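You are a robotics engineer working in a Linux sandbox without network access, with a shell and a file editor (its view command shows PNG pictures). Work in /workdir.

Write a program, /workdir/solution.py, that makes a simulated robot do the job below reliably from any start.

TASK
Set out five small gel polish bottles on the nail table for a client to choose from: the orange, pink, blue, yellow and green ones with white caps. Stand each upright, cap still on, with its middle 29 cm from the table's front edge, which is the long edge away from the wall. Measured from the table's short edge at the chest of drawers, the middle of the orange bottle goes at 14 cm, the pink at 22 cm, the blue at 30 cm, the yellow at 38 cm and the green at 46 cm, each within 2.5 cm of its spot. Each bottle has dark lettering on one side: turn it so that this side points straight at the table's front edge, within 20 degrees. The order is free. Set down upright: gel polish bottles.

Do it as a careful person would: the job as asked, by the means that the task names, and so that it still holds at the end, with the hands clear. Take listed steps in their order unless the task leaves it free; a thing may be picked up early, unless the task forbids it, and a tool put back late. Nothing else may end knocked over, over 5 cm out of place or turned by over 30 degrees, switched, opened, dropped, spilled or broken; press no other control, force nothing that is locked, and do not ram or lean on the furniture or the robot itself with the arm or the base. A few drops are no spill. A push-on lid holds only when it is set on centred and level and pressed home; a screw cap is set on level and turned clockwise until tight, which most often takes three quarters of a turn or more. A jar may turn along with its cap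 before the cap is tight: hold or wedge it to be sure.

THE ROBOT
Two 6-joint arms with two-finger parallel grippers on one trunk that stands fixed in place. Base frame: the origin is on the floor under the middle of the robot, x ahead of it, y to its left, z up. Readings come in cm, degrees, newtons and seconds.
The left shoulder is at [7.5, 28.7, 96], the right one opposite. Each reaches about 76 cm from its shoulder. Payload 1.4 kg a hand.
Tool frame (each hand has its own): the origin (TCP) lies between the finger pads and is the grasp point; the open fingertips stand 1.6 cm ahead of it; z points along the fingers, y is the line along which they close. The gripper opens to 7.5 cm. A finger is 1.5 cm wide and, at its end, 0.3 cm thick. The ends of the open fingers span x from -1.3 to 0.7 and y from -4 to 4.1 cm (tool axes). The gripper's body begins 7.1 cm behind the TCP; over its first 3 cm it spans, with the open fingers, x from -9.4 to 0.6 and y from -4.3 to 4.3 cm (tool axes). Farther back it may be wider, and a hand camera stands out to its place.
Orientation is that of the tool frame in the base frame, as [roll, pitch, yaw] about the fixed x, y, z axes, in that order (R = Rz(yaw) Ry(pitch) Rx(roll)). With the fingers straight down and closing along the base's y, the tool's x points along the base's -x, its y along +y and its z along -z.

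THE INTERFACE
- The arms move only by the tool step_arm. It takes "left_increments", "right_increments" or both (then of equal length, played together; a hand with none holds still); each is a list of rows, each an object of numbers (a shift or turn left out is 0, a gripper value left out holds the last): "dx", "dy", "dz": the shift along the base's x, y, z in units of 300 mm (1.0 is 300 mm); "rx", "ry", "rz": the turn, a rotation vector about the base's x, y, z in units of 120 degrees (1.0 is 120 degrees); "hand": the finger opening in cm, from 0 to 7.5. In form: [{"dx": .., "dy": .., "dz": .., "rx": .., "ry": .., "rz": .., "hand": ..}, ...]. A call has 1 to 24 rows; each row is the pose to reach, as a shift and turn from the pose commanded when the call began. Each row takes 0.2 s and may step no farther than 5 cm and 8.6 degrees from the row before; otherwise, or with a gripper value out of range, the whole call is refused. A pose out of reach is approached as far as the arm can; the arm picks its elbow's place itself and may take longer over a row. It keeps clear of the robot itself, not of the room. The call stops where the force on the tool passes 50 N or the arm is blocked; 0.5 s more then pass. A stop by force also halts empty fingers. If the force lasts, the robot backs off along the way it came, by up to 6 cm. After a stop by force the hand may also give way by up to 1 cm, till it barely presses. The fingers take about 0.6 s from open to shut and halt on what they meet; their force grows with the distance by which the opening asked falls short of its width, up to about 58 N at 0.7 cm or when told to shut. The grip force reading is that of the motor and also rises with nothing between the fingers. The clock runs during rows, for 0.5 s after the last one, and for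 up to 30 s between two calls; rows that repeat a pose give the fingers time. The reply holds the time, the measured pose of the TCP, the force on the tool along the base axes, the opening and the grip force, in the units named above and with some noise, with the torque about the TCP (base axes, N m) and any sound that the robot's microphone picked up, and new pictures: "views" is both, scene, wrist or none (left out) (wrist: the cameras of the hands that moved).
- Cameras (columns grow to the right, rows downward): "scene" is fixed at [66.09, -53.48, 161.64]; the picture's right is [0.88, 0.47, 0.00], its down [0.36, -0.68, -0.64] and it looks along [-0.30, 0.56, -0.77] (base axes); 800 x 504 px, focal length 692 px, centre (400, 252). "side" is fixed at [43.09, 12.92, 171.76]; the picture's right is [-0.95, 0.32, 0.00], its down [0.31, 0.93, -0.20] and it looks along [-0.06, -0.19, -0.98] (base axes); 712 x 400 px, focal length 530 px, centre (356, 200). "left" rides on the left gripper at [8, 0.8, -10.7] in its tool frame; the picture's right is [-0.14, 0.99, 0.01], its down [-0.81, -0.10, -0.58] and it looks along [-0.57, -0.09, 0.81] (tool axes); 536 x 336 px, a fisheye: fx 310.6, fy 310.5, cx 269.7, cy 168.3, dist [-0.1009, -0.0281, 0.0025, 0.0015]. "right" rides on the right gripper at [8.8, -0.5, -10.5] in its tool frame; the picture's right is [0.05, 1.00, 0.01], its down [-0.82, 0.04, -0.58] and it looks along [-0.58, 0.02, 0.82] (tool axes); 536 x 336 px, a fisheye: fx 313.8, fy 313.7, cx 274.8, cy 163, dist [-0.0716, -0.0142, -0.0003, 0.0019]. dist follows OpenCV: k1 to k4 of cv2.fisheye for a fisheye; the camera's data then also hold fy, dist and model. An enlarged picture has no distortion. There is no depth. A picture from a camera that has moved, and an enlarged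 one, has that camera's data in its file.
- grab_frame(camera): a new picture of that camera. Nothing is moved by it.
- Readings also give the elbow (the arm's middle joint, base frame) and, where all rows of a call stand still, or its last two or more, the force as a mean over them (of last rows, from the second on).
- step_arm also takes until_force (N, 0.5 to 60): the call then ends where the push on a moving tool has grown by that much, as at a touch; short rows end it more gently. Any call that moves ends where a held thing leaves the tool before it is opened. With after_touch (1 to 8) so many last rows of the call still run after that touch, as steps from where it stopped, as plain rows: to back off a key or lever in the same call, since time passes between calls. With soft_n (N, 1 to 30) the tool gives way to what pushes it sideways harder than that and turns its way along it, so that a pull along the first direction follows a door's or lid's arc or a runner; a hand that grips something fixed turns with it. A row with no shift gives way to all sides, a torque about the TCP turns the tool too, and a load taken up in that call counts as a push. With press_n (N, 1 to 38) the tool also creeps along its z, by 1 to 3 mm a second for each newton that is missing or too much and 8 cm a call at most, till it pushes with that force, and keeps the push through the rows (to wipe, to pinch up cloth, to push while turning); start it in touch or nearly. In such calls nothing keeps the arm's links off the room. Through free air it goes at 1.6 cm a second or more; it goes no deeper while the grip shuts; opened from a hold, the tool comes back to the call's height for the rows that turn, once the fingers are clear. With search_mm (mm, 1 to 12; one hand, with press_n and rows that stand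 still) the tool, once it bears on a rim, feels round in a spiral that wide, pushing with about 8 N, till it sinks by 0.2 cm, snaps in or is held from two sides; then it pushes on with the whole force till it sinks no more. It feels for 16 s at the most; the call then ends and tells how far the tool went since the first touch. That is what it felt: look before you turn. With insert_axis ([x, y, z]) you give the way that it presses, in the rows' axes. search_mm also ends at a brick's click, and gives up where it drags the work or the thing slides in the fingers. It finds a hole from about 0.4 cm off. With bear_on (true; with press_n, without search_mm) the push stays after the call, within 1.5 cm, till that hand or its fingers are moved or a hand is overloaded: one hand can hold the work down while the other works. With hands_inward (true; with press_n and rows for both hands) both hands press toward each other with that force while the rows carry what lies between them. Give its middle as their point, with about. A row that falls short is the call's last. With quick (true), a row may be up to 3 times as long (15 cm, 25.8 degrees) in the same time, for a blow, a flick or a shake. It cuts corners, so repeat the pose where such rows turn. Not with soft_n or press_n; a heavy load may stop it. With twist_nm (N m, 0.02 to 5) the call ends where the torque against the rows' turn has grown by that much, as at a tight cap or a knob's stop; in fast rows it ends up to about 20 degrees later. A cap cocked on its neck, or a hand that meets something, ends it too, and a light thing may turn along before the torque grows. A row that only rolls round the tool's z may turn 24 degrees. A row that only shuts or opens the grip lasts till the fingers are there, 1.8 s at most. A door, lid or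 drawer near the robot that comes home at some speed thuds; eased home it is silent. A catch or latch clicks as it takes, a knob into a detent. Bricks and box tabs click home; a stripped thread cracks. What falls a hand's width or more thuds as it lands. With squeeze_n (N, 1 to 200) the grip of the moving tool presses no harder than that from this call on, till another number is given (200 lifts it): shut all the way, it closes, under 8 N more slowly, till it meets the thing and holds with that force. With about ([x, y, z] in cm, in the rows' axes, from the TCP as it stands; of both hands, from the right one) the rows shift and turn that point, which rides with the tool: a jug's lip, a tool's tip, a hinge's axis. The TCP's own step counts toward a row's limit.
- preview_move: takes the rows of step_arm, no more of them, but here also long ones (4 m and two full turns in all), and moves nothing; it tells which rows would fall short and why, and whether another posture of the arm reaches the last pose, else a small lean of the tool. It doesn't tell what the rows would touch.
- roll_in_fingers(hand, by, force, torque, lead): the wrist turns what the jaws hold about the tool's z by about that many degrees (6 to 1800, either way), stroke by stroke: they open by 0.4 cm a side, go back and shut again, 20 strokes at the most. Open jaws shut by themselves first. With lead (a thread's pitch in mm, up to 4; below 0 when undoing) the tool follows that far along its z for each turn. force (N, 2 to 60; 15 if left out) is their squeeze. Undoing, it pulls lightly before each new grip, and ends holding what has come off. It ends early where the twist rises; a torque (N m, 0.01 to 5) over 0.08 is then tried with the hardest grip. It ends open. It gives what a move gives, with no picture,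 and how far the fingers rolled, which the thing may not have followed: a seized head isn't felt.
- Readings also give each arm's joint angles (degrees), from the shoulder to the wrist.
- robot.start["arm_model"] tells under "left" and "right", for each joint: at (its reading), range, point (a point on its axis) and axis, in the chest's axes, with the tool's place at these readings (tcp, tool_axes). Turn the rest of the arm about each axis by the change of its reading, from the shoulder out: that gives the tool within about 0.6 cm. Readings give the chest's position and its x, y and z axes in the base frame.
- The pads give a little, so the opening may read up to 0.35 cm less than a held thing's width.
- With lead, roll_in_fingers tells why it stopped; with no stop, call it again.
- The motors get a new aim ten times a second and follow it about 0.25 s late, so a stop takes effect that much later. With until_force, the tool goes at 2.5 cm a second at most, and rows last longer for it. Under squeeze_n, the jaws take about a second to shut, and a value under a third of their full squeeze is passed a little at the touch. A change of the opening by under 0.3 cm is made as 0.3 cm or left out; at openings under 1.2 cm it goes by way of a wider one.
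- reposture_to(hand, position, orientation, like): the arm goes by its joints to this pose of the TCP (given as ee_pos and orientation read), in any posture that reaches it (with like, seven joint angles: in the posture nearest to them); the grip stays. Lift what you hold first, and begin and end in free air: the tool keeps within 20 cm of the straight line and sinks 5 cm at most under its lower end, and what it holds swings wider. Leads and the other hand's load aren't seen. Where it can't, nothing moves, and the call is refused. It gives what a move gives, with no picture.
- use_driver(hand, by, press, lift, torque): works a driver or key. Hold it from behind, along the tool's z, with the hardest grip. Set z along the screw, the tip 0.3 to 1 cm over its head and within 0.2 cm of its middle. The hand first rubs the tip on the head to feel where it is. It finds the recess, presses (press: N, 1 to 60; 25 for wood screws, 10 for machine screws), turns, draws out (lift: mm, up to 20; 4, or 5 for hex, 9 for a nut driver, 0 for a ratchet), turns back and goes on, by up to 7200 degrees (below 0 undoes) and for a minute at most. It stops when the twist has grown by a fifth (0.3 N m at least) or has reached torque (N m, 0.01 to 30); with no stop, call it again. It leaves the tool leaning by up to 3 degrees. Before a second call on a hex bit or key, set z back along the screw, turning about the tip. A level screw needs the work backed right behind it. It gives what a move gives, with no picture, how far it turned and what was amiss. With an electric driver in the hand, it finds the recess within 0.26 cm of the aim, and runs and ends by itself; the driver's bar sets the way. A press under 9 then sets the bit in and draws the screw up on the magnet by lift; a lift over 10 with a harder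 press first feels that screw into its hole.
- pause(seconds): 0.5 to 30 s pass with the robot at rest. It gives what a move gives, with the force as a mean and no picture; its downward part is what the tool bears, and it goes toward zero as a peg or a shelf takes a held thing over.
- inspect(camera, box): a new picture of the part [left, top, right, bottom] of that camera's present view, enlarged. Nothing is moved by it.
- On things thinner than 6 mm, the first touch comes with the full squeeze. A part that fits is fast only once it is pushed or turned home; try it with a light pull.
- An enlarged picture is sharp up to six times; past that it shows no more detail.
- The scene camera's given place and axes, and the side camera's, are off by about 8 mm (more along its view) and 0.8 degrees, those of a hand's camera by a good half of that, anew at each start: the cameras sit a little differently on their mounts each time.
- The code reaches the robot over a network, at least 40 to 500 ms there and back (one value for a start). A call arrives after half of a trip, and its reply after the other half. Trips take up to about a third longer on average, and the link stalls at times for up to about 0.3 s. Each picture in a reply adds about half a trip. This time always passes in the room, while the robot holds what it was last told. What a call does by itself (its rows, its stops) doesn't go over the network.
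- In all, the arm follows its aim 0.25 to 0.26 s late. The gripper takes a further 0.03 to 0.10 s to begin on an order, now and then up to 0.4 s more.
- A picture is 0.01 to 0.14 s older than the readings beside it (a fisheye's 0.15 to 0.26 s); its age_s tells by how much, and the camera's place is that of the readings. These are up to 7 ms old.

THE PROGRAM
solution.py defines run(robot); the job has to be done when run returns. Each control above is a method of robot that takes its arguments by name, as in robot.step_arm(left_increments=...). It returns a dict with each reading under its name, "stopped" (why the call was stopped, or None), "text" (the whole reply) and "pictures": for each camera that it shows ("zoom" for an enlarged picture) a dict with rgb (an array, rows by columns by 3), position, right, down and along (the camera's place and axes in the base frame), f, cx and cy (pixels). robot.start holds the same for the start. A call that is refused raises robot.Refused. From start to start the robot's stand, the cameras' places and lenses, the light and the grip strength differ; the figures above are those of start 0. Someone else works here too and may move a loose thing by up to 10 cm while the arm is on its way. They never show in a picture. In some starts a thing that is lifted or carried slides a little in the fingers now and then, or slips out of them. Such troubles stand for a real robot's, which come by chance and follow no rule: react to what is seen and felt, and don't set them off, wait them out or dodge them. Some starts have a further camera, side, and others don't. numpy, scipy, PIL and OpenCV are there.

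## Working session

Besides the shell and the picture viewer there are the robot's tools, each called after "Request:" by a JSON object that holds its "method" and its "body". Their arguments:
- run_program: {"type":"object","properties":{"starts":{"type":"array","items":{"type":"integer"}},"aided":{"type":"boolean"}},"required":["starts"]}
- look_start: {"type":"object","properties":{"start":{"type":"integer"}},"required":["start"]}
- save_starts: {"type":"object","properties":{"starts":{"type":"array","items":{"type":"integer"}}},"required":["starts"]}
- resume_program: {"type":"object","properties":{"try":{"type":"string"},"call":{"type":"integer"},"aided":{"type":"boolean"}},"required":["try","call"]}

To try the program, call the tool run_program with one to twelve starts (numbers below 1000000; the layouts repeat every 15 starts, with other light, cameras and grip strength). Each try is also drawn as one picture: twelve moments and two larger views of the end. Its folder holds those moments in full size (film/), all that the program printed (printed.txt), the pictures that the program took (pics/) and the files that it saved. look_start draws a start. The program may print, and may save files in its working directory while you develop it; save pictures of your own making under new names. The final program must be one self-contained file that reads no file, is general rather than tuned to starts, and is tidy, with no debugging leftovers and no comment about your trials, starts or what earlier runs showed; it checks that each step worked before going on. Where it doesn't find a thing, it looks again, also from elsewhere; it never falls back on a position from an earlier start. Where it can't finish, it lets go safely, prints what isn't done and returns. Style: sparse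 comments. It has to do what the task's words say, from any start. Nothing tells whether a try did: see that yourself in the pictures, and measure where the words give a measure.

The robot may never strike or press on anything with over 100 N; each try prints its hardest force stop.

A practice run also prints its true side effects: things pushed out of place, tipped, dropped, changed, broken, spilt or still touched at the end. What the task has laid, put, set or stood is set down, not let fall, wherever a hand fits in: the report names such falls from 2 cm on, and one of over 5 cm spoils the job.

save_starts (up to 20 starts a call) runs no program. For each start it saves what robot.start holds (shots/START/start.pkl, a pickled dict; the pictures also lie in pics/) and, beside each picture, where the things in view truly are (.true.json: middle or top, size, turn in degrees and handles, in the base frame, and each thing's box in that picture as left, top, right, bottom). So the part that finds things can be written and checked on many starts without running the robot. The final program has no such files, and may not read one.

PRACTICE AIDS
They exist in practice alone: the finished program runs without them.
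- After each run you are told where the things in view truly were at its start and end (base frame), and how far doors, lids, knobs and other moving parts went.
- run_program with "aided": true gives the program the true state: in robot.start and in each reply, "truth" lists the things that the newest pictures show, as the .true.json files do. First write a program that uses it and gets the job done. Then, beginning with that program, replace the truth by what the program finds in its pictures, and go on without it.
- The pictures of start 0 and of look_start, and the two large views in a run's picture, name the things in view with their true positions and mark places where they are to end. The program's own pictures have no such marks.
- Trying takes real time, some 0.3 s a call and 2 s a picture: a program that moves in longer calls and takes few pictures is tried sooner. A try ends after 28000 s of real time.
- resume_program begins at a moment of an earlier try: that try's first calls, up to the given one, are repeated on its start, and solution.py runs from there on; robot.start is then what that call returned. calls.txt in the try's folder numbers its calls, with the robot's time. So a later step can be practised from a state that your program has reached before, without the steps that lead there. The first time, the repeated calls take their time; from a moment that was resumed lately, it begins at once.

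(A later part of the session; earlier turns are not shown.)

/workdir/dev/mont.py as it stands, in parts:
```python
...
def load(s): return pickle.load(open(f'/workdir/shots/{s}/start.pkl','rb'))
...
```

View /workdir/dev/m_scene0.png

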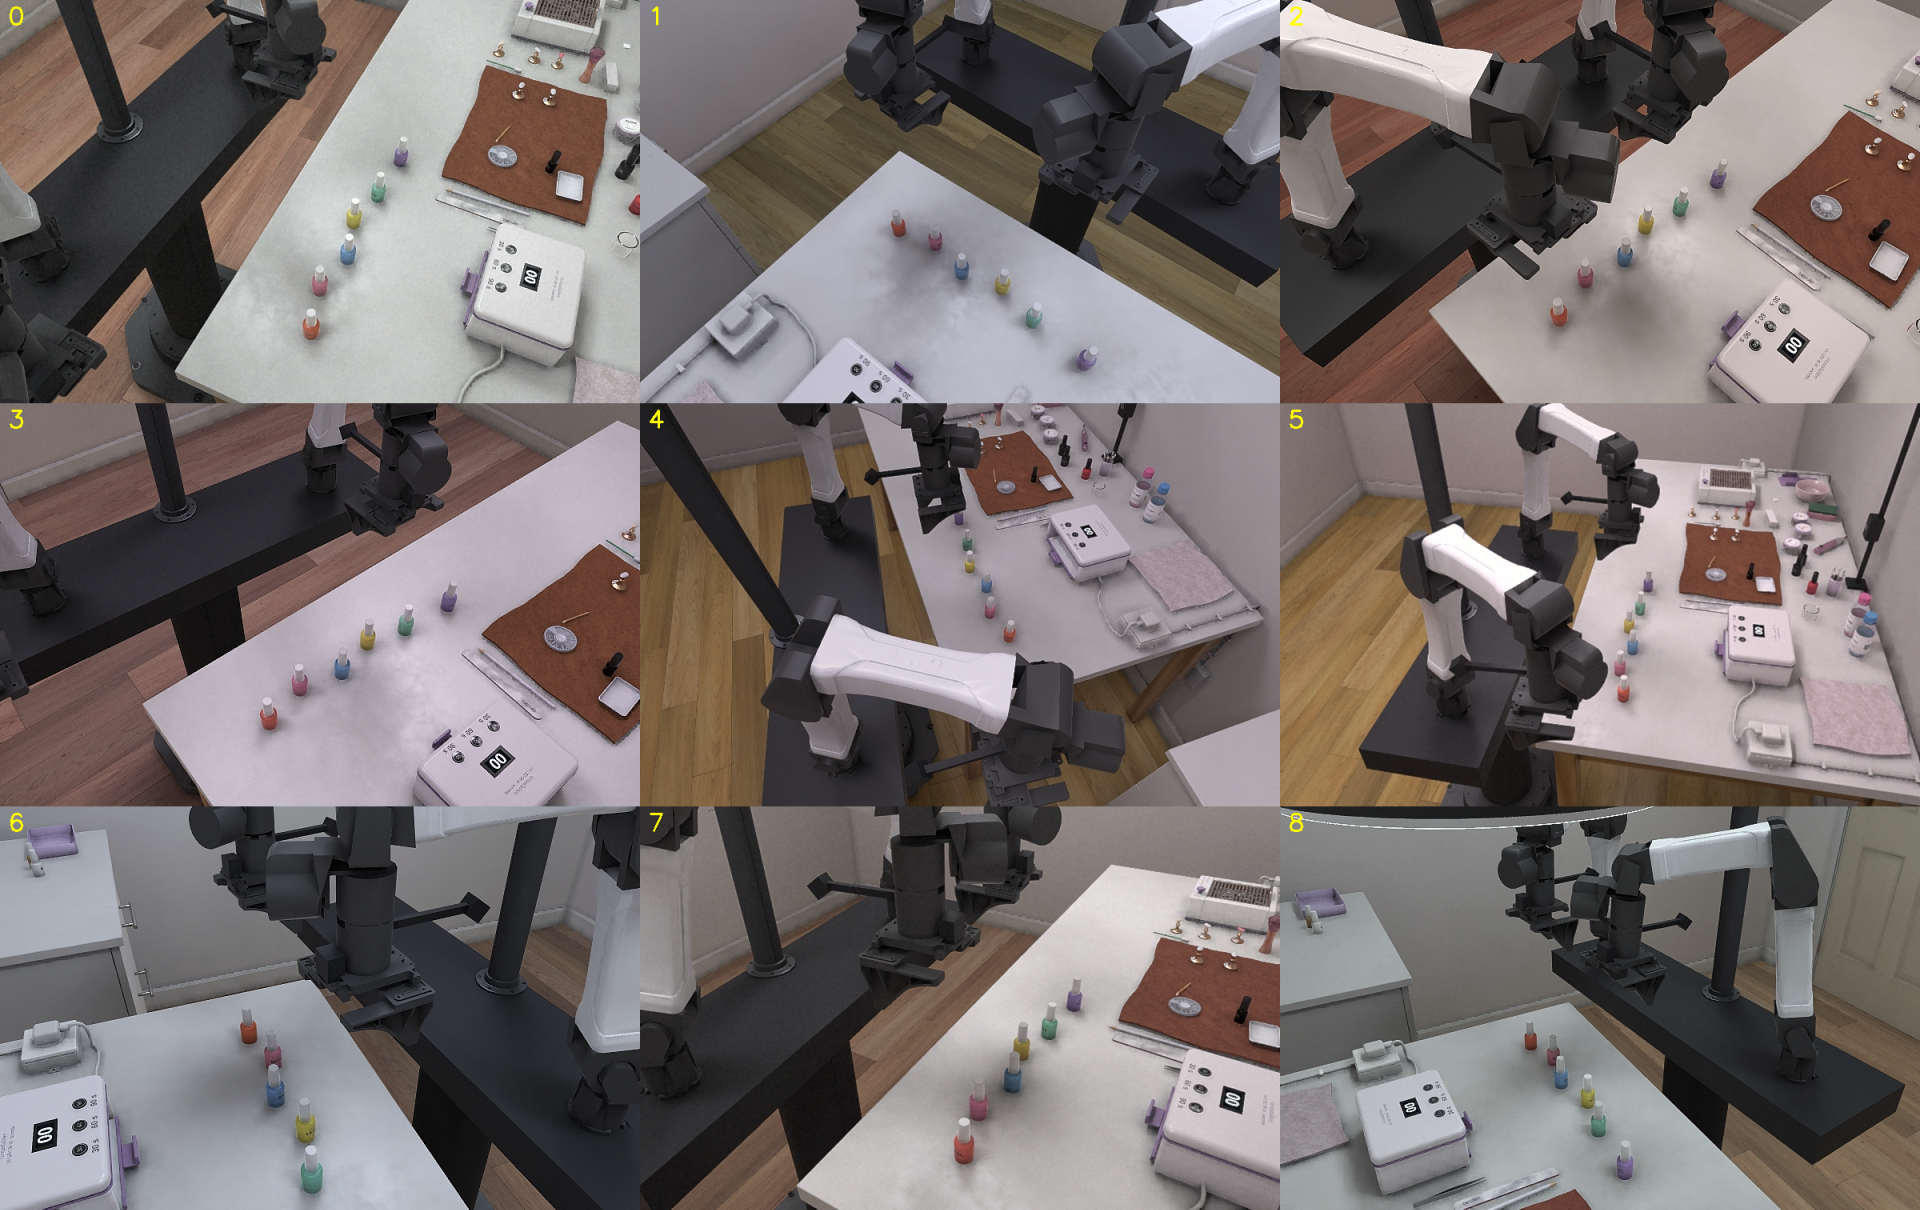

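View /workdir/dev/m_scene1.png

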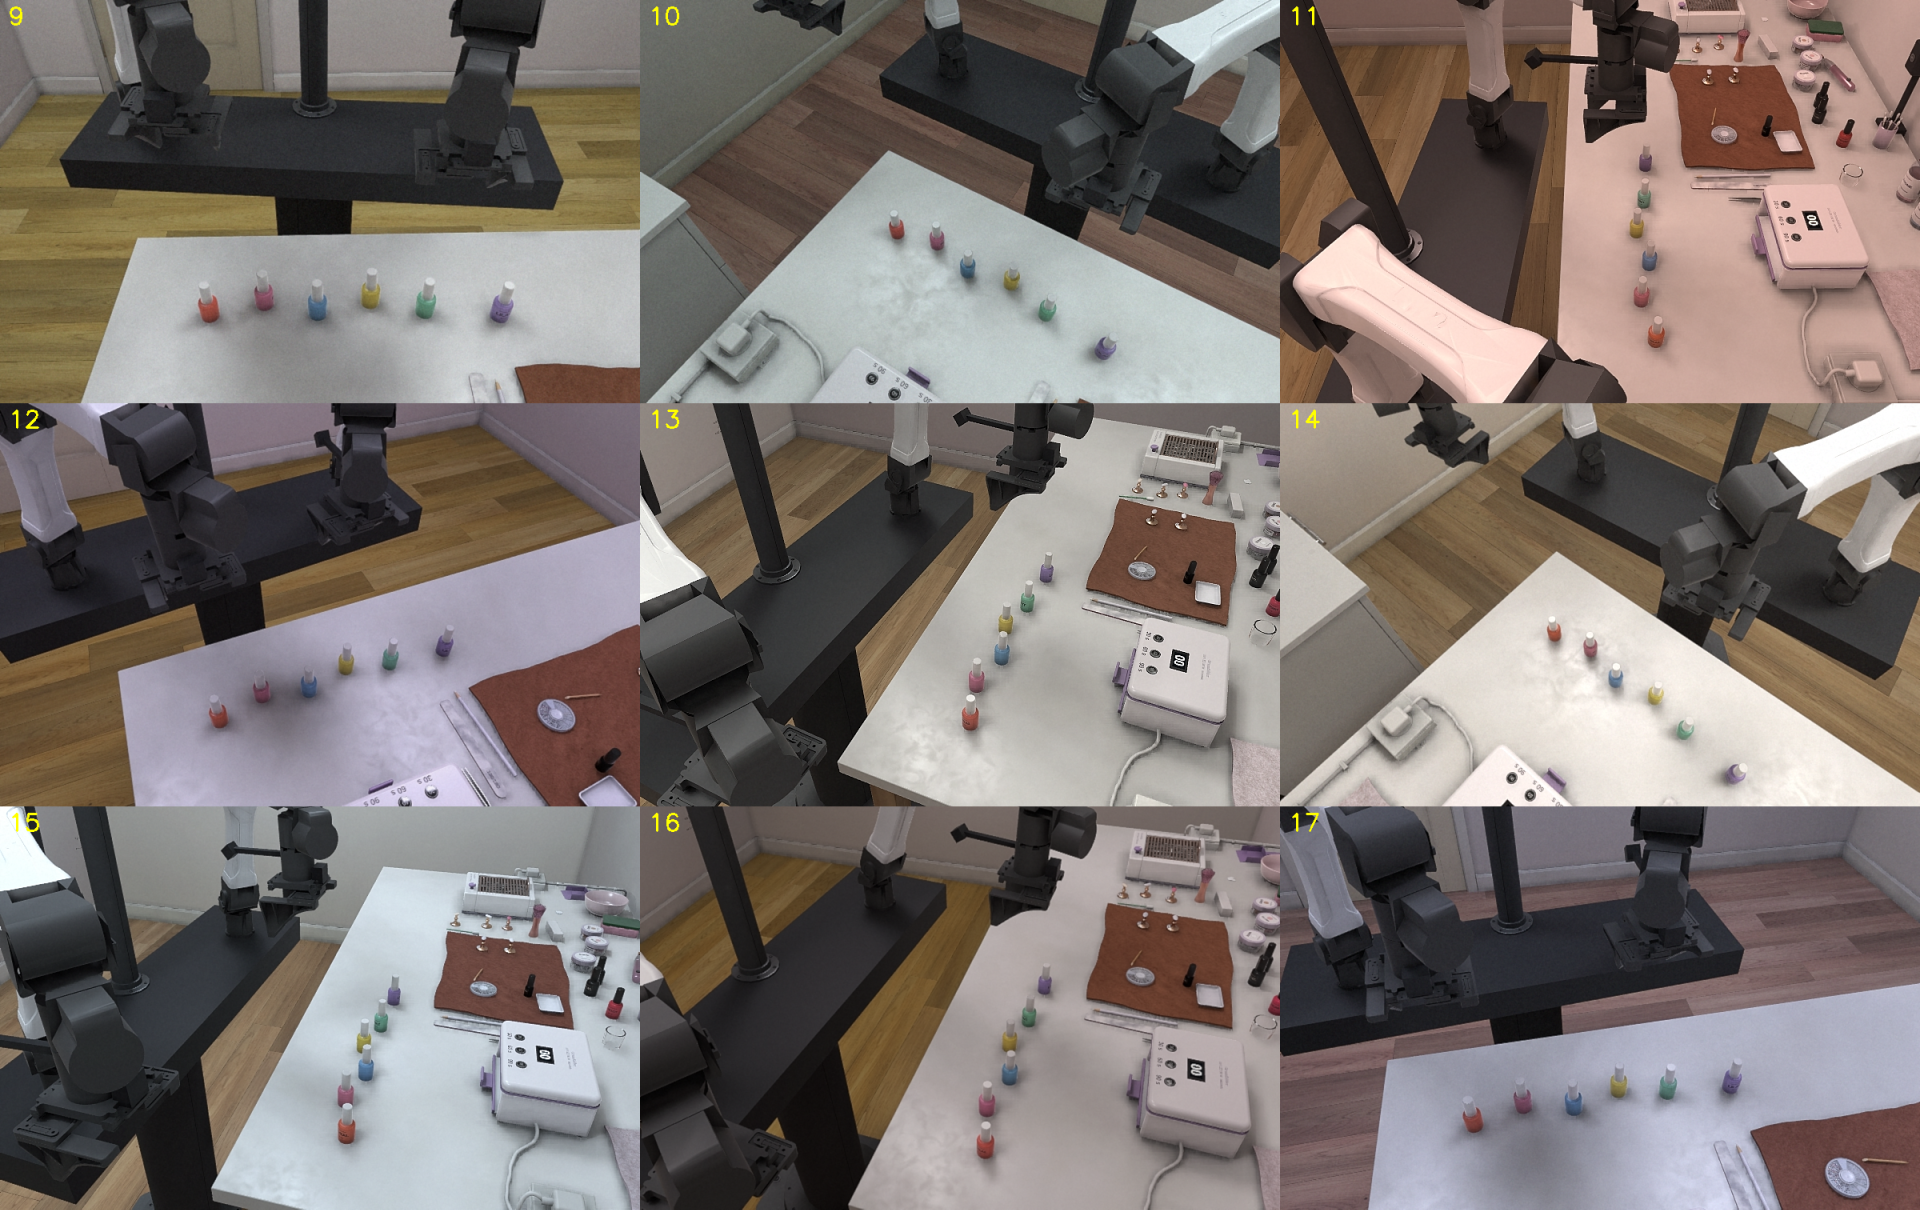

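View /workdir/dev/m_left0.png

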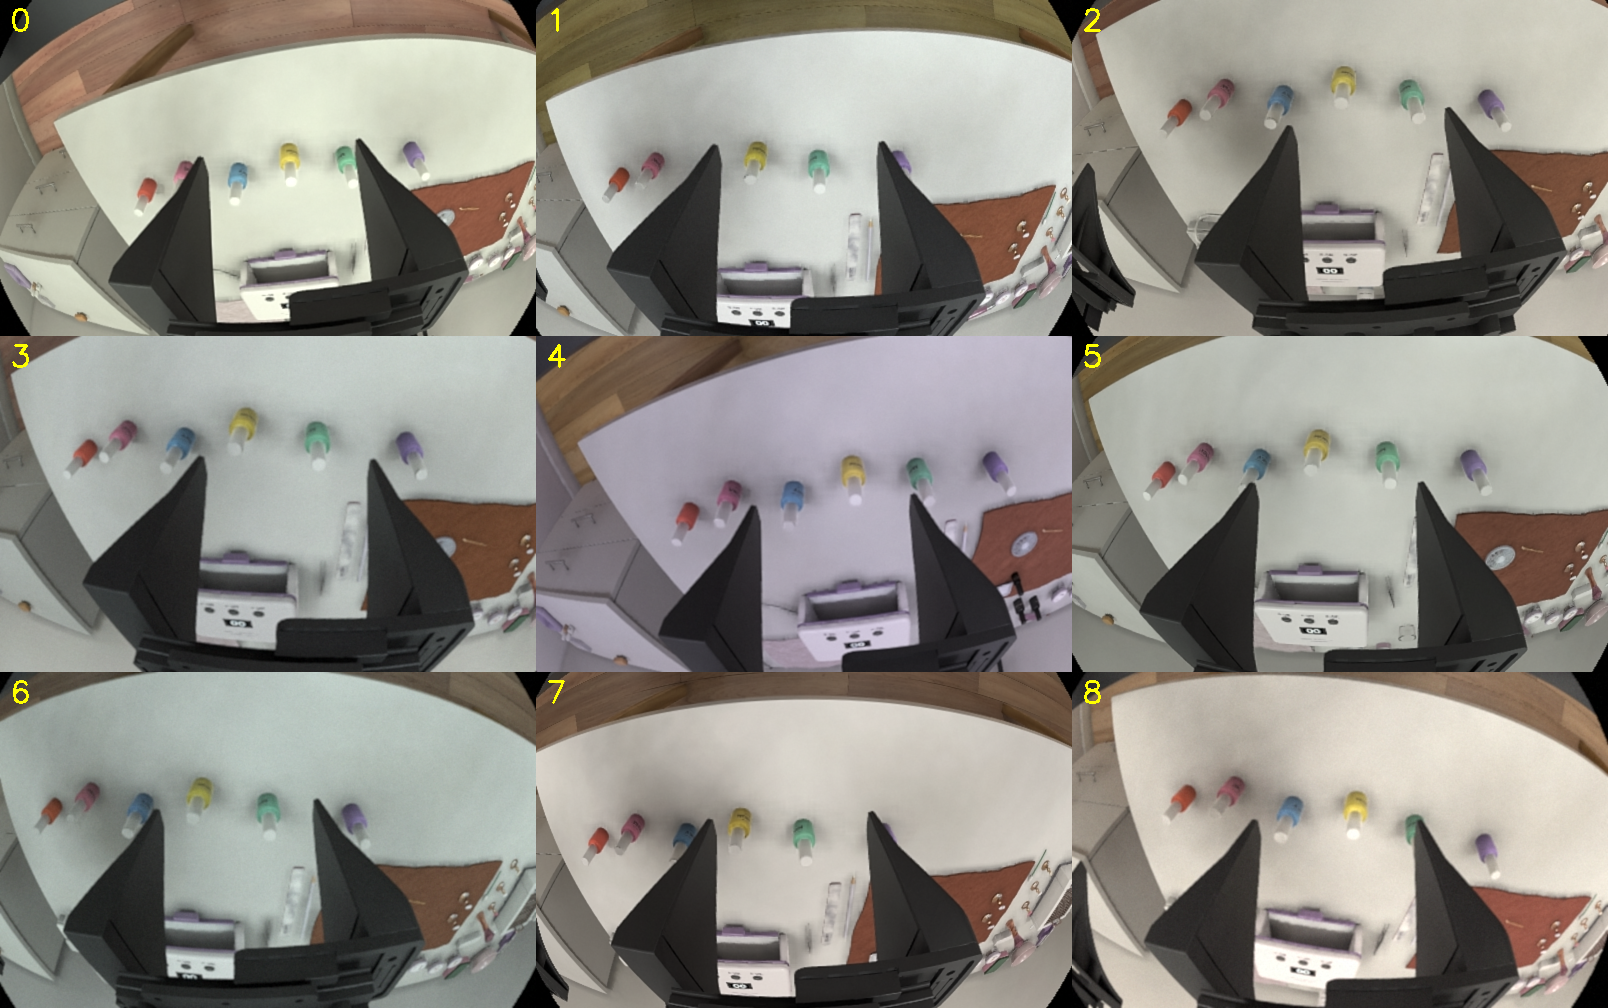

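View /workdir/dev/m_right0.png

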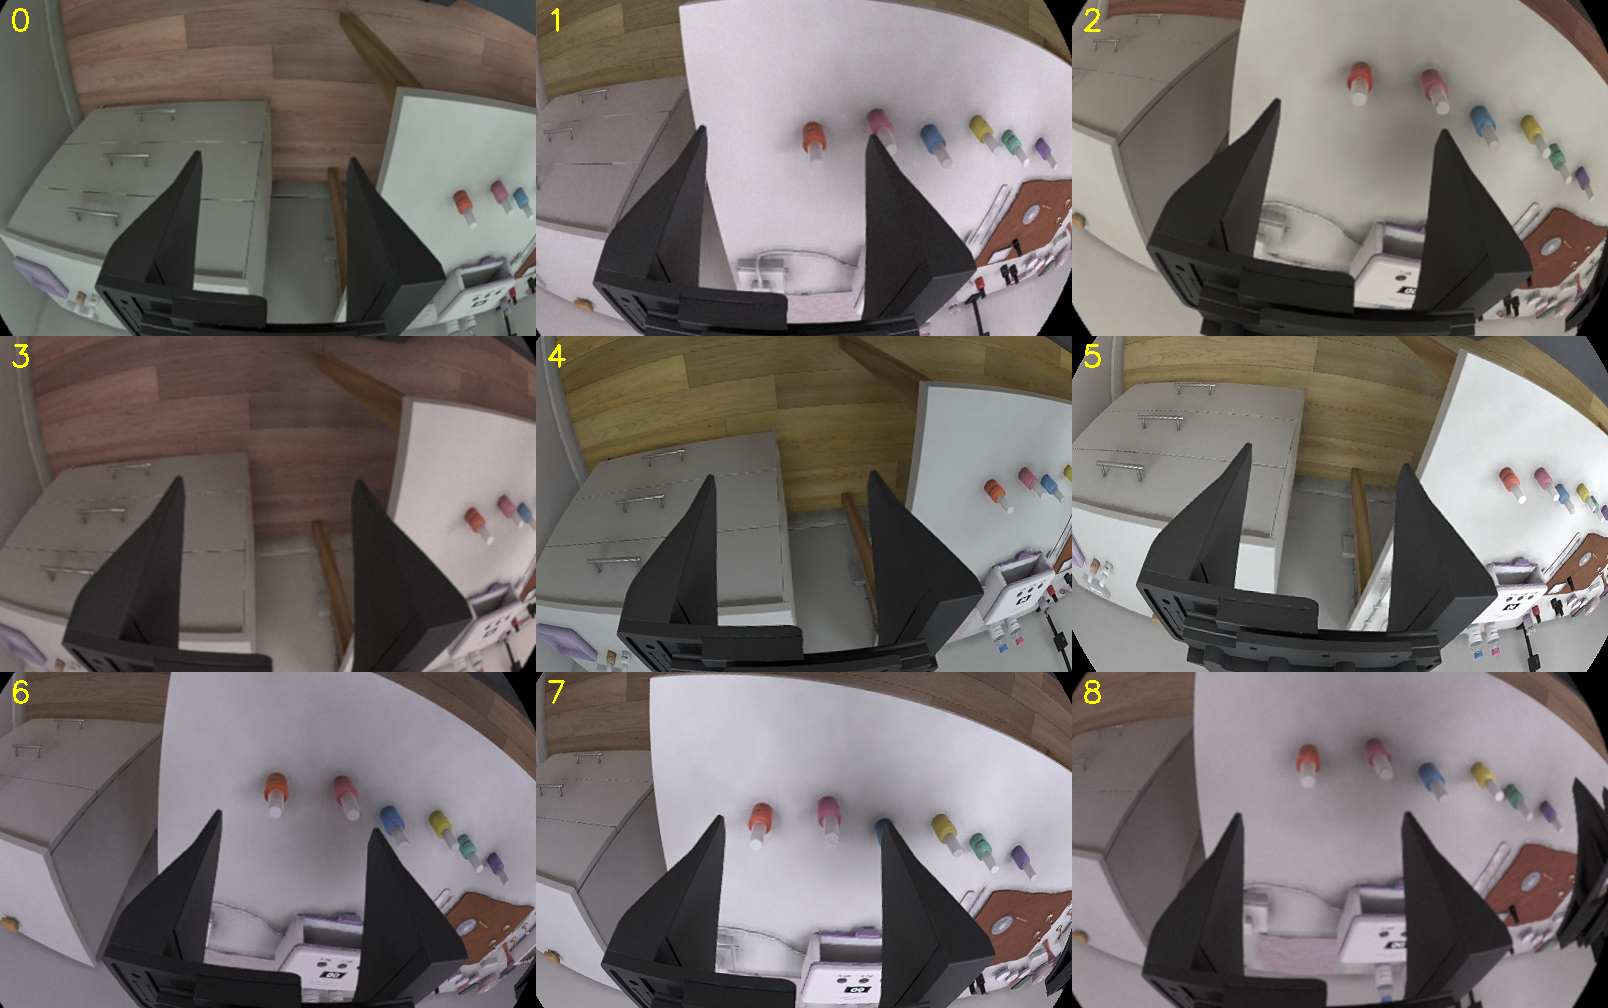

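```bash
cd /workdir; cat > dev/tr.py <<'E'
import json,glob,pickle,numpy as np
def truth(s):
    T={}
    for f in sorted(glob.glob(f'/workdir/shots/{s}/pics/*.true.json')):
        for t in json.load(open(f))['things']:
            T[(t['name'],tuple(t.get('centre',t.get('top'))))]=t
    return list(T.values())
if __name__=='__main__':
  for s in range(20):
    T=truth(s); d=pickle.load(open(f'/workdir/shots/{s}/start.pkl','rb'))
    B=sorted([t for t in T if t['name']=='gel bottle'],key=lambda t:t['centre'][1])
    C=[t for t in T if t['name']=='brush cap']
    print(s,[(*b['centre'][:2],int(b['yaw'])) for b in B],B[0]['size'],B[0]['foot_top_z'],C[0]['size'],C[0]['foot_top_z'])
    print('   ',[t for t in T if t['name'] not in('gel bottle','brush cap')], d['left_ee_pos'],d['right_ee_pos'],d['chest position'],{k:(v['rgb'].shape[:2],v['f']) for k,v in d['pictures'].items()})
E
python3 dev/tr.py
```

```text
0 [(46.7, -16.6, -26), (44.1, -8.7, -156), (45.6, -0.6, -141), (43.1, 7.2, -136), (44.6, 15.4, -36), (44.9, 26.4, 94)] [2.8, 2.8, 4.5] [76.1, 80.6] [1.7, 1.7, 6.3] [76.8, 83.1]
    [{'name': 'nail table', 'top': [71.8, 45.2, 76.2], 'size': [144.0, 40.0], 'yaw': -86.0}] [26.2, 8.23, 102.31] [26.1, -46.78, 98.57] [-0.01, 0.01, 96.01] {'scene': ((504, 800), 692.4), 'right': ((336, 536), 313.8), 'left': ((336, 536), 310.6), 'side': ((400, 712), 530.5)}
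1 [(47.6, -14.8, -26), (45.1, -7.1, -156), (46.4, 0.9, -141), (43.8, 8.6, -136), (45.2, 16.6, -36), (45.4, 27.5, 94)] [2.8, 2.8, 4.4] [74.2, 78.6] [1.7, 1.7, 6.2] [74.8, 81.0]
    [{'name': 'nail table', 'top': [71.5, 46.3, 74.2], 'size': [141.7, 39.4], 'yaw': -86.0}, {'name': 'worn emery board', 'centre': [64.0, 22.8, 74.4], 'size': [17.5, 1.9, 0.4], 'yaw': 2.0, 'tilt': 0, 'foot_top_z': [74.2, 74.6], 'box': [306, 328, 367, 385]}, {'name': 'wax picker pencil', 'centre': [64.2, 25.7, 74.6], 'size': [16.7, 0.7, 0.7], 'yaw': 5.0, 'tilt': 0, 'foot_top_z': [74.2, 74.9], 'box': [316, 341, 370, 396]}, {'name': 'thirty second key', 'centre': [71.4, 10.3, 82.8], 'handles': [[71.4, 10.3, 82.9]], 'moves': 'slides', 'axis': [0.0, 0.0, -1.0], 'now': -0.0, 'shut_open': [0.0, 0.1], 'box': [265, 336, 274, 345]}] [30.27, 14.01, 99.19] [34.94, -18.25, 96.7] [0.01, -0.02, 96.01] {'scene': ((504, 800), 558.0), 'right': ((336, 536), 317.4), 'left': ((336, 536), 318.9), 'side': ((400, 712), 549.5)}
2 [(37.0, -13.1, -34), (35.6, -5.0, -164), (38.1, 2.9, -149), (36.6, 11.0, -144), (39.1, 18.9, -44), (40.9, 29.8, 86)] [2.8, 2.8, 4.5] [76.7, 81.2] [1.7, 1.7, 6.3] [77.3, 83.6]
    [{'name': 'nail table', 'top': [69.9, 44.9, 76.7], 'size': [144.0, 40.0], 'yaw': -94.0}, {'name': 'worn emery board', 'centre': [58.9, 22.4, 76.9], 'size': [17.8, 1.9, 0.4], 'yaw': -6.0, 'tilt': 0, 'foot_top_z': [76.7, 77.1], 'box': [353, 356, 397, 400]}, {'name': 'thirty second key', 'centre': [64.5, 8.7, 85.4], 'handles': [[64.5, 8.7, 85.5]], 'moves': 'slides', 'axis': [0.0, 0.0, -1.0], 'now': -0.0, 'shut_open': [0.0, 0.2], 'box': [287, 364, 296, 373]}, {'name': 'sixty second key', 'centre': [64.3, 4.7, 85.4], 'handles': [[64.3, 4.7, 85.5]], 'moves': 'slides', 'axis': [0.0, 0.0, -1.0], 'now': -0.0, 'shut_open': [0.0, 0.2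], 'box': [272, 350, 281, 360]}] [30.1, 13.96, 99.29] [30.53, -13.16, 99.3] [0.0, 0.0, 95.98] {'scene': ((504, 800), 582.3), 'right': ((336, 536), 312.6), 'left': ((336, 536), 291.6), 'side': ((400, 712), 549.5)}
3 [(44.4, -8.3, -27), (42.0, -0.5, -157), (43.5, 7.6, -142), (41.0, 15.5, -137), (42.5, 23.6, -37), (42.9, 34.7, 93)] [2.8, 2.8, 4.5] [76.3, 80.8] [1.7, 1.7, 6.3] [77.0, 83.3]
    [{'name': 'nail table', 'top': [69.8, 53.3, 76.3], 'size': [144.0, 40.0], 'yaw': -87.0}, {'name': 'worn emery board', 'centre': [61.7, 29.6, 76.5], 'size': [17.8, 1.9, 0.4], 'yaw': 1.0, 'tilt': 0, 'foot_top_z': [76.3, 76.7], 'box': [424, 128, 505, 150]}, {'name': 'wax picker pencil', 'centre': [62.0, 32.5, 76.7], 'size': [17.0, 0.7, 0.7], 'yaw': 4.0, 'tilt': 0, 'foot_top_z': [76.3, 77.0], 'box': [425, 117, 500, 136]}, {'name': 'thirty second key', 'centre': [69.0, 16.7, 85.0], 'handles': [[69.0, 16.7, 85.2]], 'moves': 'slides', 'axis': [0.0, 0.0, -1.0], 'now': -0.0, 'shut_open': [0.0, 0.2], 'box': [523, 158, 533, 167]}] [33.23, 21.35, 98.9] [28.17, -42.92, 98.28] [-0.01, 0.0, 96.0] {'scene': ((504, 800), 692.4), 'right': ((336, 536), 318.4), 'left': ((336, 536), 323.7), 'side': ((400, 712), 549.5)}
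4 [(44.9, -6.3, -24), (42.0, 1.4, -154), (43.1, 9.6, -139), (40.2, 17.3, -134), (41.3, 25.5, -34), (41.0, 36.5, 96)] [2.8, 2.8, 4.5] [76.5, 81.0] [1.7, 1.7, 6.3] [77.1, 83.4]
    [{'name': 'nail table', 'top': [66.9, 56.6, 76.5], 'size': [144.0, 40.0], 'yaw': -84.0}, {'name': 'worn emery board', 'centre': [60.1, 32.4, 76.7], 'size': [17.8, 1.9, 0.4], 'yaw': 4.0, 'tilt': 0, 'foot_top_z': [76.5, 76.9], 'box': [468, 213, 512, 276]}, {'name': 'thirty second key', 'centre': [68.1, 20.0, 85.2], 'handles': [[68.1, 20.0, 85.3]], 'moves': 'slides', 'axis': [0.0, 0.0, -1.0], 'now': -0.0, 'shut_open': [0.0, 0.2], 'box': [465, 295, 473, 303]}, {'name': 'sixty second key', 'centre': [68.5, 16.0, 85.2], 'handles': [[68.5, 16.0, 85.3]], 'moves': 'slides', 'axis': [0.0, 0.0, -1.0], 'now': -0.0, 'shut_open': [0.0, 0.2], 'box': [450, 305, 458, 313]}] [28.98, 16.56, 99.03] [29.17, -42.09, 100.96] [-0.02, -0.01, 95.98] {'scene': ((504, 800), 510.6), 'right': ((336, 536), 316.9), 'left': ((336, 536), 318.2), 'side': ((400, 712), 549.5)}
5 [(39.1, -13.1, -30), (37.0, -5.1, -160), (39.0, 2.9, -145), (36.9, 10.9, -140), (38.9, 18.9, -40), (39.8, 29.9, 90)] [2.8, 2.8, 4.5] [76.7, 81.2] [1.7, 1.7, 6.3] [77.4, 83.7]
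    [{'name': 'nail table', 'top': [67.7, 47.1, 76.7], 'size': [144.0, 40.0], 'yaw': -90.0}, {'name': 'worn emery board', 'centre': [58.4, 23.8, 76.9], 'size': [17.8, 1.9, 0.4], 'yaw': -2.0, 'tilt': 0, 'foot_top_z': [76.7, 77.1], 'box': [430, 140, 513, 154]}, {'name': 'thirty second key', 'centre': [64.9, 10.6, 85.4], 'handles': [[64.9, 10.6, 85.6]], 'moves': 'slides', 'axis': [0.0, 0.0, -1.0], 'now': -0.0, 'shut_open': [0.0, 0.2], 'box': [525, 170, 535, 178]}, {'name': 'wax picker pencil', 'centre': [58.8, 26.7, 77.1], 'size': [17.0, 0.7, 0.7], 'yaw': 1.0, 'tilt': 0, 'foot_top_z': [76.7, 77.5], 'box': [433, 129, 510, 140]}] [29.17, 15.93, 99.26] [27.11, -45.11, 102.98] [0.01, 0.01, 96.01] {'scene': ((504, 800), 692.4), 'right': ((336, 536), 305.2), 'left': ((336, 536), 299.0), 'side': ((400, 712), 549.5)}
6 [(38.3, -14.3, -35), (37.0, -6.0, -165), (39.7, 1.9, -150), (38.4, 10.2, -145), (41.1, 18.1, -45), (43.0, 29.1, 85)] [2.8, 2.8, 4.6] [77.7, 82.3] [1.7, 1.7, 6.4] [78.4, 84.8]
    [{'name': 'nail table', 'top': [72.9, 43.9, 77.7], 'size': [146.3, 40.6], 'yaw': -95.0}, {'name': 'worn emery board', 'centre': [61.2, 21.3, 77.9], 'size': [18.1, 1.9, 0.4], 'yaw': -7.0, 'tilt': 0, 'foot_top_z': [77.7, 78.1], 'box': [477, 220, 527, 290]}, {'name': 'ninety second key', 'centre': [66.0, -0.9, 86.6], 'handles': [[66.0, -0.9, 86.7]], 'moves': 'slides', 'axis': [0.0, 0.0, -1.0], 'now': -0.0, 'shut_open': [0.0, 0.2], 'box': [442, 332, 451, 341]}, {'name': 'wax picker pencil', 'centre': [62.0, 24.2, 78.1], 'size': [17.3, 0.8, 0.8], 'yaw': -4.0, 'tilt': 0, 'foot_top_z': [77.7, 78.5], 'box': [491, 219, 538, 282]}] [29.15, 16.06, 100.44] [30.15, -14.4, 100.4] [0.01, 0.0, 95.99] {'scene': ((504, 800), 659.3), 'right': ((336, 536), 291.8), 'left': ((336, 536), 314.7), 'side': ((400, 712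), 549.5)}
7 [(42.8, -17.1, -35), (41.4, -9.0, -165), (44.1, -1.1, -150), (42.7, 7.0, -145), (45.3, 14.8, -45), (47.2, 25.7, 85)] [2.8, 2.8, 4.5] [75.4, 79.9] [1.7, 1.7, 6.3] [76.0, 82.3]
    [{'name': 'nail table', 'top': [76.5, 40.4, 75.4], 'size': [144.0, 40.0], 'yaw': -95.0}, {'name': 'wax picker pencil', 'centre': [63.1, 21.4, 75.8], 'size': [17.0, 0.7, 0.7], 'yaw': -3.0, 'tilt': 0, 'foot_top_z': [75.4, 76.1]}, {'name': 'worn emery board', 'centre': [65.1, 18.0, 75.6], 'size': [17.8, 1.9, 0.4], 'yaw': -7.0, 'tilt': 0, 'foot_top_z': [75.4, 75.8], 'box': [347, 387, 369, 400]}, {'name': 'ninety second key', 'centre': [69.9, -3.7, 84.1], 'handles': [[69.9, -3.7, 84.3]], 'moves': 'slides', 'axis': [0.0, 0.0, -1.0], 'now': -0.0, 'shut_open': [0.0, 0.2], 'box': [207, 346, 218, 357]}] [30.5, 13.76, 97.96] [30.82, -12.39, 98.0] [0.0, 0.01, 96.0] {'scene': ((504, 800), 628.4), 'right': ((336, 536), 303.2), 'left': ((336, 536), 302.8), 'side': ((400, 712), 437.0)}
8 [(36.7, -17.5, -35), (35.4, -9.4, -165), (38.1, -1.6, -150), (36.8, 6.6, -145), (39.5, 14.4, -45), (41.5, 25.2, 85)] [2.8, 2.8, 4.5] [76.2, 80.7] [1.7, 1.7, 6.3] [76.8, 83.1]
    [{'name': 'nail table', 'top': [70.8, 39.7, 76.2], 'size': [144.0, 40.0], 'yaw': -95.0}, {'name': 'ninety second key', 'centre': [63.9, -4.4, 84.9], 'handles': [[63.9, -4.4, 85.1]], 'moves': 'slides', 'axis': [0.0, 0.0, -1.0], 'now': -0.0, 'shut_open': [0.0, 0.2], 'box': [278, 357, 287, 367]}, {'name': 'thirty second key', 'centre': [64.6, 3.6, 84.9], 'handles': [[64.6, 3.6, 85.1]], 'moves': 'slides', 'axis': [0.0, 0.0, -1.0], 'now': -0.0, 'shut_open': [0.0, 0.2], 'box': [313, 377, 322, 387]}, {'name': 'sixty second key', 'centre': [64.3, -0.4, 84.9], 'handles': [[64.3, -0.4, 85.1]], 'moves': 'slides', 'axis': [0.0, 0.0, -1.0], 'now': -0.0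, 'shut_open': [0.0, 0.2], 'box': [295, 367, 304, 377]}] [26.23, 7.49, 98.82] [28.71, -16.93, 101.46] [-0.01, -0.01, 96.0] {'scene': ((504, 800), 692.4), 'right': ((336, 536), 313.7), 'left': ((336, 536), 303.6), 'side': ((400, 712), 549.5)}
9 [(40.6, -11.8, -24), (37.8, -4.0, -154), (39.0, 4.1, -139), (36.3, 11.9, -134), (37.5, 20.1, -34), (37.4, 31.1, 96)] [2.8, 2.8, 4.5] [76.2, 80.7] [1.7, 1.7, 6.3] [76.9, 83.2]
    [{'name': 'nail table', 'top': [63.6, 50.7, 76.2], 'size': [144.0, 40.0], 'yaw': -84.0}, {'name': 'worn emery board', 'centre': [56.4, 26.7, 76.4], 'size': [17.8, 1.9, 0.4], 'yaw': 4.0, 'tilt': 0, 'foot_top_z': [76.2, 76.6]}, {'name': 'wax picker pencil', 'centre': [56.6, 29.7, 76.6], 'size': [17.0, 0.7, 0.7], 'yaw': 7.0, 'tilt': 0, 'foot_top_z': [76.2, 76.9]}, {'name': 'thirty second key', 'centre': [64.2, 14.1, 84.9], 'handles': [[64.2, 14.1, 85.1]], 'moves': 'slides', 'axis': [0.0, 0.0, -1.0], 'now': -0.0, 'shut_open': [0.0, 0.2], 'box': [135, 87, 146, 98]}] [32.96, 21.97, 98.78] [30.67, -13.4, 101.43] [-0.02, -0.02, 96.0] {'scene': ((504, 800), 669.1), 'right': ((336, 536), 316.5), 'left': ((336, 536), 311.9), 'side': ((400, 712), 549.5)}
10 [(43.7, -19.1, -30), (41.6, -11.1, -160), (43.6, -3.1, -145), (41.5, 4.9, -140), (43.4, 12.9, -40), (44.4, 23.9, 90)] [2.8, 2.8, 4.5] [75.9, 80.4] [1.7, 1.7, 6.3] [76.5, 82.8]
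    [{'name': 'nail table', 'top': [72.3, 41.1, 75.9], 'size': [144.0, 40.0], 'yaw': -90.0}, {'name': 'worn emery board', 'centre': [62.9, 17.9, 76.1], 'size': [17.8, 1.9, 0.4], 'yaw': -2.0, 'tilt': 0, 'foot_top_z': [75.9, 76.3], 'box': [459, 151, 548, 170]}, {'name': 'wax picker pencil', 'centre': [63.4, 20.8, 76.2], 'size': [17.0, 0.7, 0.7], 'yaw': 1.0, 'tilt': 0, 'foot_top_z': [75.9, 76.6], 'box': [465, 144, 548, 154]}, {'name': 'thirty second key', 'centre': [69.5, 4.6, 84.6], 'handles': [[69.5, 4.6, 84.7]], 'moves': 'slides', 'axis': [0.0, 0.0, -1.0], 'now': -0.0, 'shut_open': [0.0, 0.2], 'box': [547, 195, 557, 204]}] [31.02, 12.31, 98.53] [24.85, -47.43, 102.27] [0.0, 0.01, 96.02] {'scene': ((504, 800), 588.4), 'right': ((336, 536), 322.2), 'left': ((336, 536), 311.5), 'side': ((400, 712), 549.5)}
11 [(41.3, -10.1, -26), (38.7, -2.2, -156), (40.1, 5.9, -141), (37.5, 13.7, -136), (38.9, 21.9, -36), (39.1, 32.9, 94)] [2.8, 2.8, 4.5] [76.3, 80.8] [1.7, 1.7, 6.3] [77.0, 83.3]
    [{'name': 'nail table', 'top': [65.8, 51.9, 76.3], 'size': [144.0, 40.0], 'yaw': -86.0}, {'name': 'worn emery board', 'centre': [58.0, 28.1, 76.5], 'size': [17.8, 1.9, 0.4], 'yaw': 2.0, 'tilt': 0, 'foot_top_z': [76.3, 76.7], 'box': [457, 327, 488, 400]}, {'name': 'thirty second key', 'centre': [65.5, 15.3, 85.0], 'handles': [[65.5, 15.3, 85.2]], 'moves': 'slides', 'axis': [0.0, 0.0, -1.0], 'now': -0.0, 'shut_open': [0.0, 0.2], 'box': [405, 366, 414, 375]}, {'name': 'sixty second key', 'centre': [65.8, 11.3, 85.0], 'handles': [[65.8, 11.3, 85.2]], 'moves': 'slides', 'axis': [0.0, 0.0, -1.0], 'now': -0.0, 'shut_open': [0.0, 0.2], 'box': [387, 359, 396, 368]}] [28.22, 17.74, 101.49] [28.1, -43.59, 101.68] [-0.01, 0.01, 96.01] {'scene': ((504, 800), 692.4), 'right': ((336, 536), 331.8), 'left': ((336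, 536), 312.0), 'side': ((400, 712), 549.5)}
12 [(41.2, -13.9, -35), (39.9, -5.8, -165), (42.6, 2.0, -150), (41.3, 10.2, -145), (44.0, 18.0, -45), (45.9, 28.9, 85)] [2.8, 2.8, 4.5] [75.8, 80.3] [1.7, 1.7, 6.3] [76.4, 82.7]
    [{'name': 'nail table', 'top': [75.3, 43.4, 75.8], 'size': [144.0, 40.0], 'yaw': -95.0}, {'name': 'wax picker pencil', 'centre': [62.5, 24.4, 76.1], 'size': [17.0, 0.7, 0.7], 'yaw': -4.0, 'tilt': 0, 'foot_top_z': [75.8, 76.5], 'box': [465, 164, 531, 199]}, {'name': 'worn emery board', 'centre': [63.8, 21.1, 76.0], 'size': [17.8, 1.9, 0.4], 'yaw': -7.0, 'tilt': 0, 'foot_top_z': [75.8, 76.2], 'box': [462, 174, 532, 218]}, {'name': 'ninety second key', 'centre': [68.4, -0.7, 84.5], 'handles': [[68.4, -0.7, 84.6]], 'moves': 'slides', 'axis': [0.0, 0.0, -1.0], 'now': -0.0, 'shut_open': [0.0, 0.2], 'box': [486, 276, 495, 285]}] [29.69, 14.85, 98.38] [31.05, -11.89, 98.37] [0.01, 0.01, 95.99] {'scene': ((504, 800), 587.2), 'right': ((336, 536), 309.3), 'left': ((336, 536), 302.6), 'side': ((400, 712), 549.5)}
13 [(40.8, -8.3, -26), (38.3, -0.6, -156), (39.7, 7.4, -141), (37.1, 15.0, -136), (38.5, 23.0, -36), (38.6, 33.9, 94)] [2.8, 2.8, 4.4] [75.1, 79.5] [1.7, 1.7, 6.2] [75.7, 81.9]
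    [{'name': 'nail table', 'top': [64.8, 52.6, 75.1], 'size': [141.6, 39.3], 'yaw': -86.0}, {'name': 'worn emery board', 'centre': [57.2, 29.2, 75.3], 'size': [17.5, 1.9, 0.4], 'yaw': 2.0, 'tilt': 0, 'foot_top_z': [75.1, 75.5], 'box': [205, 9, 216, 89]}, {'name': 'wax picker pencil', 'centre': [57.5, 32.1, 75.5], 'size': [16.7, 0.7, 0.7], 'yaw': 5.0, 'tilt': 0, 'foot_top_z': [75.1, 75.8], 'box': [195, 8, 200, 84]}, {'name': 'thirty second key', 'centre': [64.6, 16.6, 83.6], 'handles': [[64.6, 16.6, 83.8]], 'moves': 'slides', 'axis': [0.0, 0.0, -1.0], 'now': -0.0, 'shut_open': [0.0, 0.1], 'box': [256, 0, 265, 8]}] [31.61, 23.5, 99.95] [28.41, -42.75, 97.08] [0.01, -0.01, 95.99] {'scene': ((504, 800), 692.4), 'right': ((336, 536), 328.8), 'left': ((336, 536), 312.9), 'side': ((400, 712), 465.9)}
14 [(42.4, -13.9, -35), (41.0, -5.7, -165), (43.7, 2.1, -150), (42.3, 10.2, -145), (45.0, 18.0, -45), (46.8, 28.9, 85)] [2.8, 2.8, 4.5] [77.0, 81.5] [1.7, 1.7, 6.3] [77.6, 83.9]
    [{'name': 'nail table', 'top': [76.1, 43.6, 77.0], 'size': [144.0, 40.0], 'yaw': -95.0}, {'name': 'worn emery board', 'centre': [64.8, 21.3, 77.2], 'size': [17.8, 1.9, 0.4], 'yaw': -7.0, 'tilt': 0, 'foot_top_z': [77.0, 77.4], 'box': [460, 182, 523, 221]}, {'name': 'thirty second key', 'centre': [70.2, 7.5, 85.7], 'handles': [[70.2, 7.5, 85.8]], 'moves': 'slides', 'axis': [0.0, 0.0, -1.0], 'now': -0.0, 'shut_open': [0.0, 0.2], 'box': [496, 242, 504, 250]}, {'name': 'sixty second key', 'centre': [69.9, 3.5, 85.7], 'handles': [[69.9, 3.5, 85.8]], 'moves': 'slides', 'axis': [0.0, 0.0, -1.0], 'now': -0.0, 'shut_open': [0.0, 0.2], 'box': [488, 256, 496, 264]}] [30.66, 13.05, 99.56] [26.47, -45.68, 99.21] [-0.01, 0.0, 96.0] {'scene': ((504, 800), 565.5), 'right': ((336, 536), 321.8), 'left': ((336, 536), 309.4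), 'side': ((400, 712), 549.5)}
15 [(46.6, -16.6, -26), (44.1, -8.7, -156), (45.6, -0.6, -141), (43.1, 7.2, -136), (44.6, 15.3, -36), (44.9, 26.4, 94)] [2.8, 2.8, 4.5] [76.1, 80.6] [1.7, 1.7, 6.3] [76.8, 83.1]
    [{'name': 'nail table', 'top': [71.8, 45.1, 76.2], 'size': [144.0, 40.0], 'yaw': -86.0}] [26.06, 8.4, 101.26] [26.02, -46.67, 98.54] [0.0, -0.0, 96.0] {'scene': ((504, 800), 692.4), 'right': ((336, 536), 299.9), 'left': ((336, 536), 326.3), 'side': ((400, 712), 405.1)}
16 [(47.6, -14.8, -26), (45.1, -7.1, -156), (46.4, 0.9, -141), (43.8, 8.6, -136), (45.2, 16.6, -36), (45.4, 27.5, 94)] [2.8, 2.8, 4.4] [74.2, 78.6] [1.7, 1.7, 6.2] [74.8, 81.0]
    [{'name': 'nail table', 'top': [71.5, 46.3, 74.2], 'size': [141.7, 39.4], 'yaw': -86.0}, {'name': 'worn emery board', 'centre': [64.0, 22.8, 74.4], 'size': [17.5, 1.9, 0.4], 'yaw': 2.0, 'tilt': 0, 'foot_top_z': [74.2, 74.6], 'box': [126, 47, 164, 136]}, {'name': 'wax picker pencil', 'centre': [64.2, 25.7, 74.6], 'size': [16.7, 0.7, 0.7], 'yaw': 5.0, 'tilt': 0, 'foot_top_z': [74.2, 74.9], 'box': [110, 52, 146, 136]}, {'name': 'thirty second key', 'centre': [71.4, 10.3, 82.8], 'handles': [[71.4, 10.3, 82.9]], 'moves': 'slides', 'axis': [0.0, 0.0, -1.0], 'now': -0.0, 'shut_open': [0.0, 0.1], 'box': [180, 10, 190, 21]}, {'name': 'rhinestone wheel cover', 'centre': [63.6, 38.7, 75.3], 'handles': [[63.5, 38.8, 75.2]], 'moves': 'turns', 'axis': [0.0, 0.0, -1.0], 'pivot': [63.5, 38.8, 75.3], 'now': 63.0, 'shut_open': [0.0, 360.0], 'box': [42, 104, 52, 126]}] [37.34, 19.81, 96.79] [26.66, -46.16, 96.44] [-0.01, 0.02, 96.01] {'scene': ((504, 800), 692.4), 'right': ((336, 536), 317.9), 'left': ((336, 536), 320.0), 'side': ((400, 712), 549.5)}
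17 [(37.0, -13.1, -34), (35.6, -5.0, -164), (38.1, 2.9, -149), (36.6, 11.0, -144), (39.1, 18.9, -44), (40.9, 29.8, 86)] [2.8, 2.8, 4.5] [76.7, 81.2] [1.7, 1.7, 6.3] [77.3, 83.6]
    [{'name': 'nail table', 'top': [69.9, 44.9, 76.7], 'size': [144.0, 40.0], 'yaw': -94.0}, {'name': 'worn emery board', 'centre': [58.9, 22.4, 76.9], 'size': [17.8, 1.9, 0.4], 'yaw': -6.0, 'tilt': 0, 'foot_top_z': [76.7, 77.1], 'box': [375, 349, 414, 400]}, {'name': 'thirty second key', 'centre': [64.5, 8.7, 85.4], 'handles': [[64.5, 8.7, 85.5]], 'moves': 'slides', 'axis': [0.0, 0.0, -1.0], 'now': -0.0, 'shut_open': [0.0, 0.2], 'box': [311, 374, 320, 384]}, {'name': 'wax picker pencil', 'centre': [59.6, 25.2, 77.0], 'size': [17.0, 0.7, 0.7], 'yaw': -3.0, 'tilt': 0, 'foot_top_z': [76.7, 77.4], 'box': [396, 361, 419, 400]}] [28.97, 16.36, 99.28] [29.92, -14.51, 99.3] [0.01, 0.0, 96.02] {'scene': ((504, 800), 620.1), 'right': ((336, 536), 325.9), 'left': ((336, 536), 304.7), 'side': ((400, 712), 549.5)}
18 [(44.4, -8.3, -27), (42.0, -0.5, -157), (43.5, 7.6, -142), (41.0, 15.5, -137), (42.5, 23.6, -37), (42.9, 34.7, 93)] [2.8, 2.8, 4.5] [76.3, 80.8] [1.7, 1.7, 6.3] [77.0, 83.3]
    [{'name': 'nail table', 'top': [69.8, 53.3, 76.3], 'size': [144.0, 40.0], 'yaw': -87.0}, {'name': 'worn emery board', 'centre': [61.7, 29.6, 76.5], 'size': [17.8, 1.9, 0.4], 'yaw': 1.0, 'tilt': 0, 'foot_top_z': [76.3, 76.7], 'box': [502, 159, 589, 214]}, {'name': 'thirty second key', 'centre': [69.0, 16.7, 85.0], 'handles': [[69.0, 16.7, 85.2]], 'moves': 'slides', 'axis': [0.0, 0.0, -1.0], 'now': -0.0, 'shut_open': [0.0, 0.2], 'box': [556, 254, 567, 265]}, {'name': 'sixty second key', 'centre': [69.2, 12.7, 85.0], 'handles': [[69.2, 12.7, 85.2]], 'moves': 'slides', 'axis': [0.0, 0.0, -1.0], 'now': -0.0, 'shut_open': [0.0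, 0.2], 'box': [545, 275, 556, 286]}] [28.55, 16.96, 98.92] [28.25, -42.96, 98.29] [-0.01, -0.0, 96.0] {'scene': ((504, 800), 692.4), 'right': ((336, 536), 305.0), 'left': ((336, 536), 326.0), 'side': ((400, 712), 549.5)}
19 [(44.9, -6.3, -24), (42.0, 1.4, -154), (43.1, 9.6, -139), (40.2, 17.3, -134), (41.3, 25.5, -34), (41.0, 36.5, 96)] [2.8, 2.8, 4.5] [76.5, 81.0] [1.7, 1.7, 6.3] [77.1, 83.4]
    [{'name': 'nail table', 'top': [66.9, 56.6, 76.5], 'size': [144.0, 40.0], 'yaw': -84.0}, {'name': 'worn emery board', 'centre': [60.1, 32.4, 76.7], 'size': [17.8, 1.9, 0.4], 'yaw': 4.0, 'tilt': 0, 'foot_top_z': [76.5, 76.9], 'box': [414, 348, 447, 400]}, {'name': 'wax picker pencil', 'centre': [60.3, 35.4, 76.8], 'size': [17.0, 0.7, 0.7], 'yaw': 7.0, 'tilt': 0, 'foot_top_z': [76.5, 77.2], 'box': [433, 359, 452, 400]}, {'name': 'thirty second key', 'centre': [68.1, 20.0, 85.2], 'handles': [[68.1, 20.0, 85.3]], 'moves': 'slides', 'axis': [0.0, 0.0, -1.0], 'now': -0.0, 'shut_open': [0.0, 0.2], 'box': [356, 378, 365, 388]}] [30.65, 24.7, 98.96] [28.84, -41.9, 98.8] [-0.01, 0.0, 96.01] {'scene': ((504, 800), 692.4), 'right': ((336, 536), 327.3), 'left': ((336, 536), 301.3), 'side': ((400, 712), 549.5)}
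```

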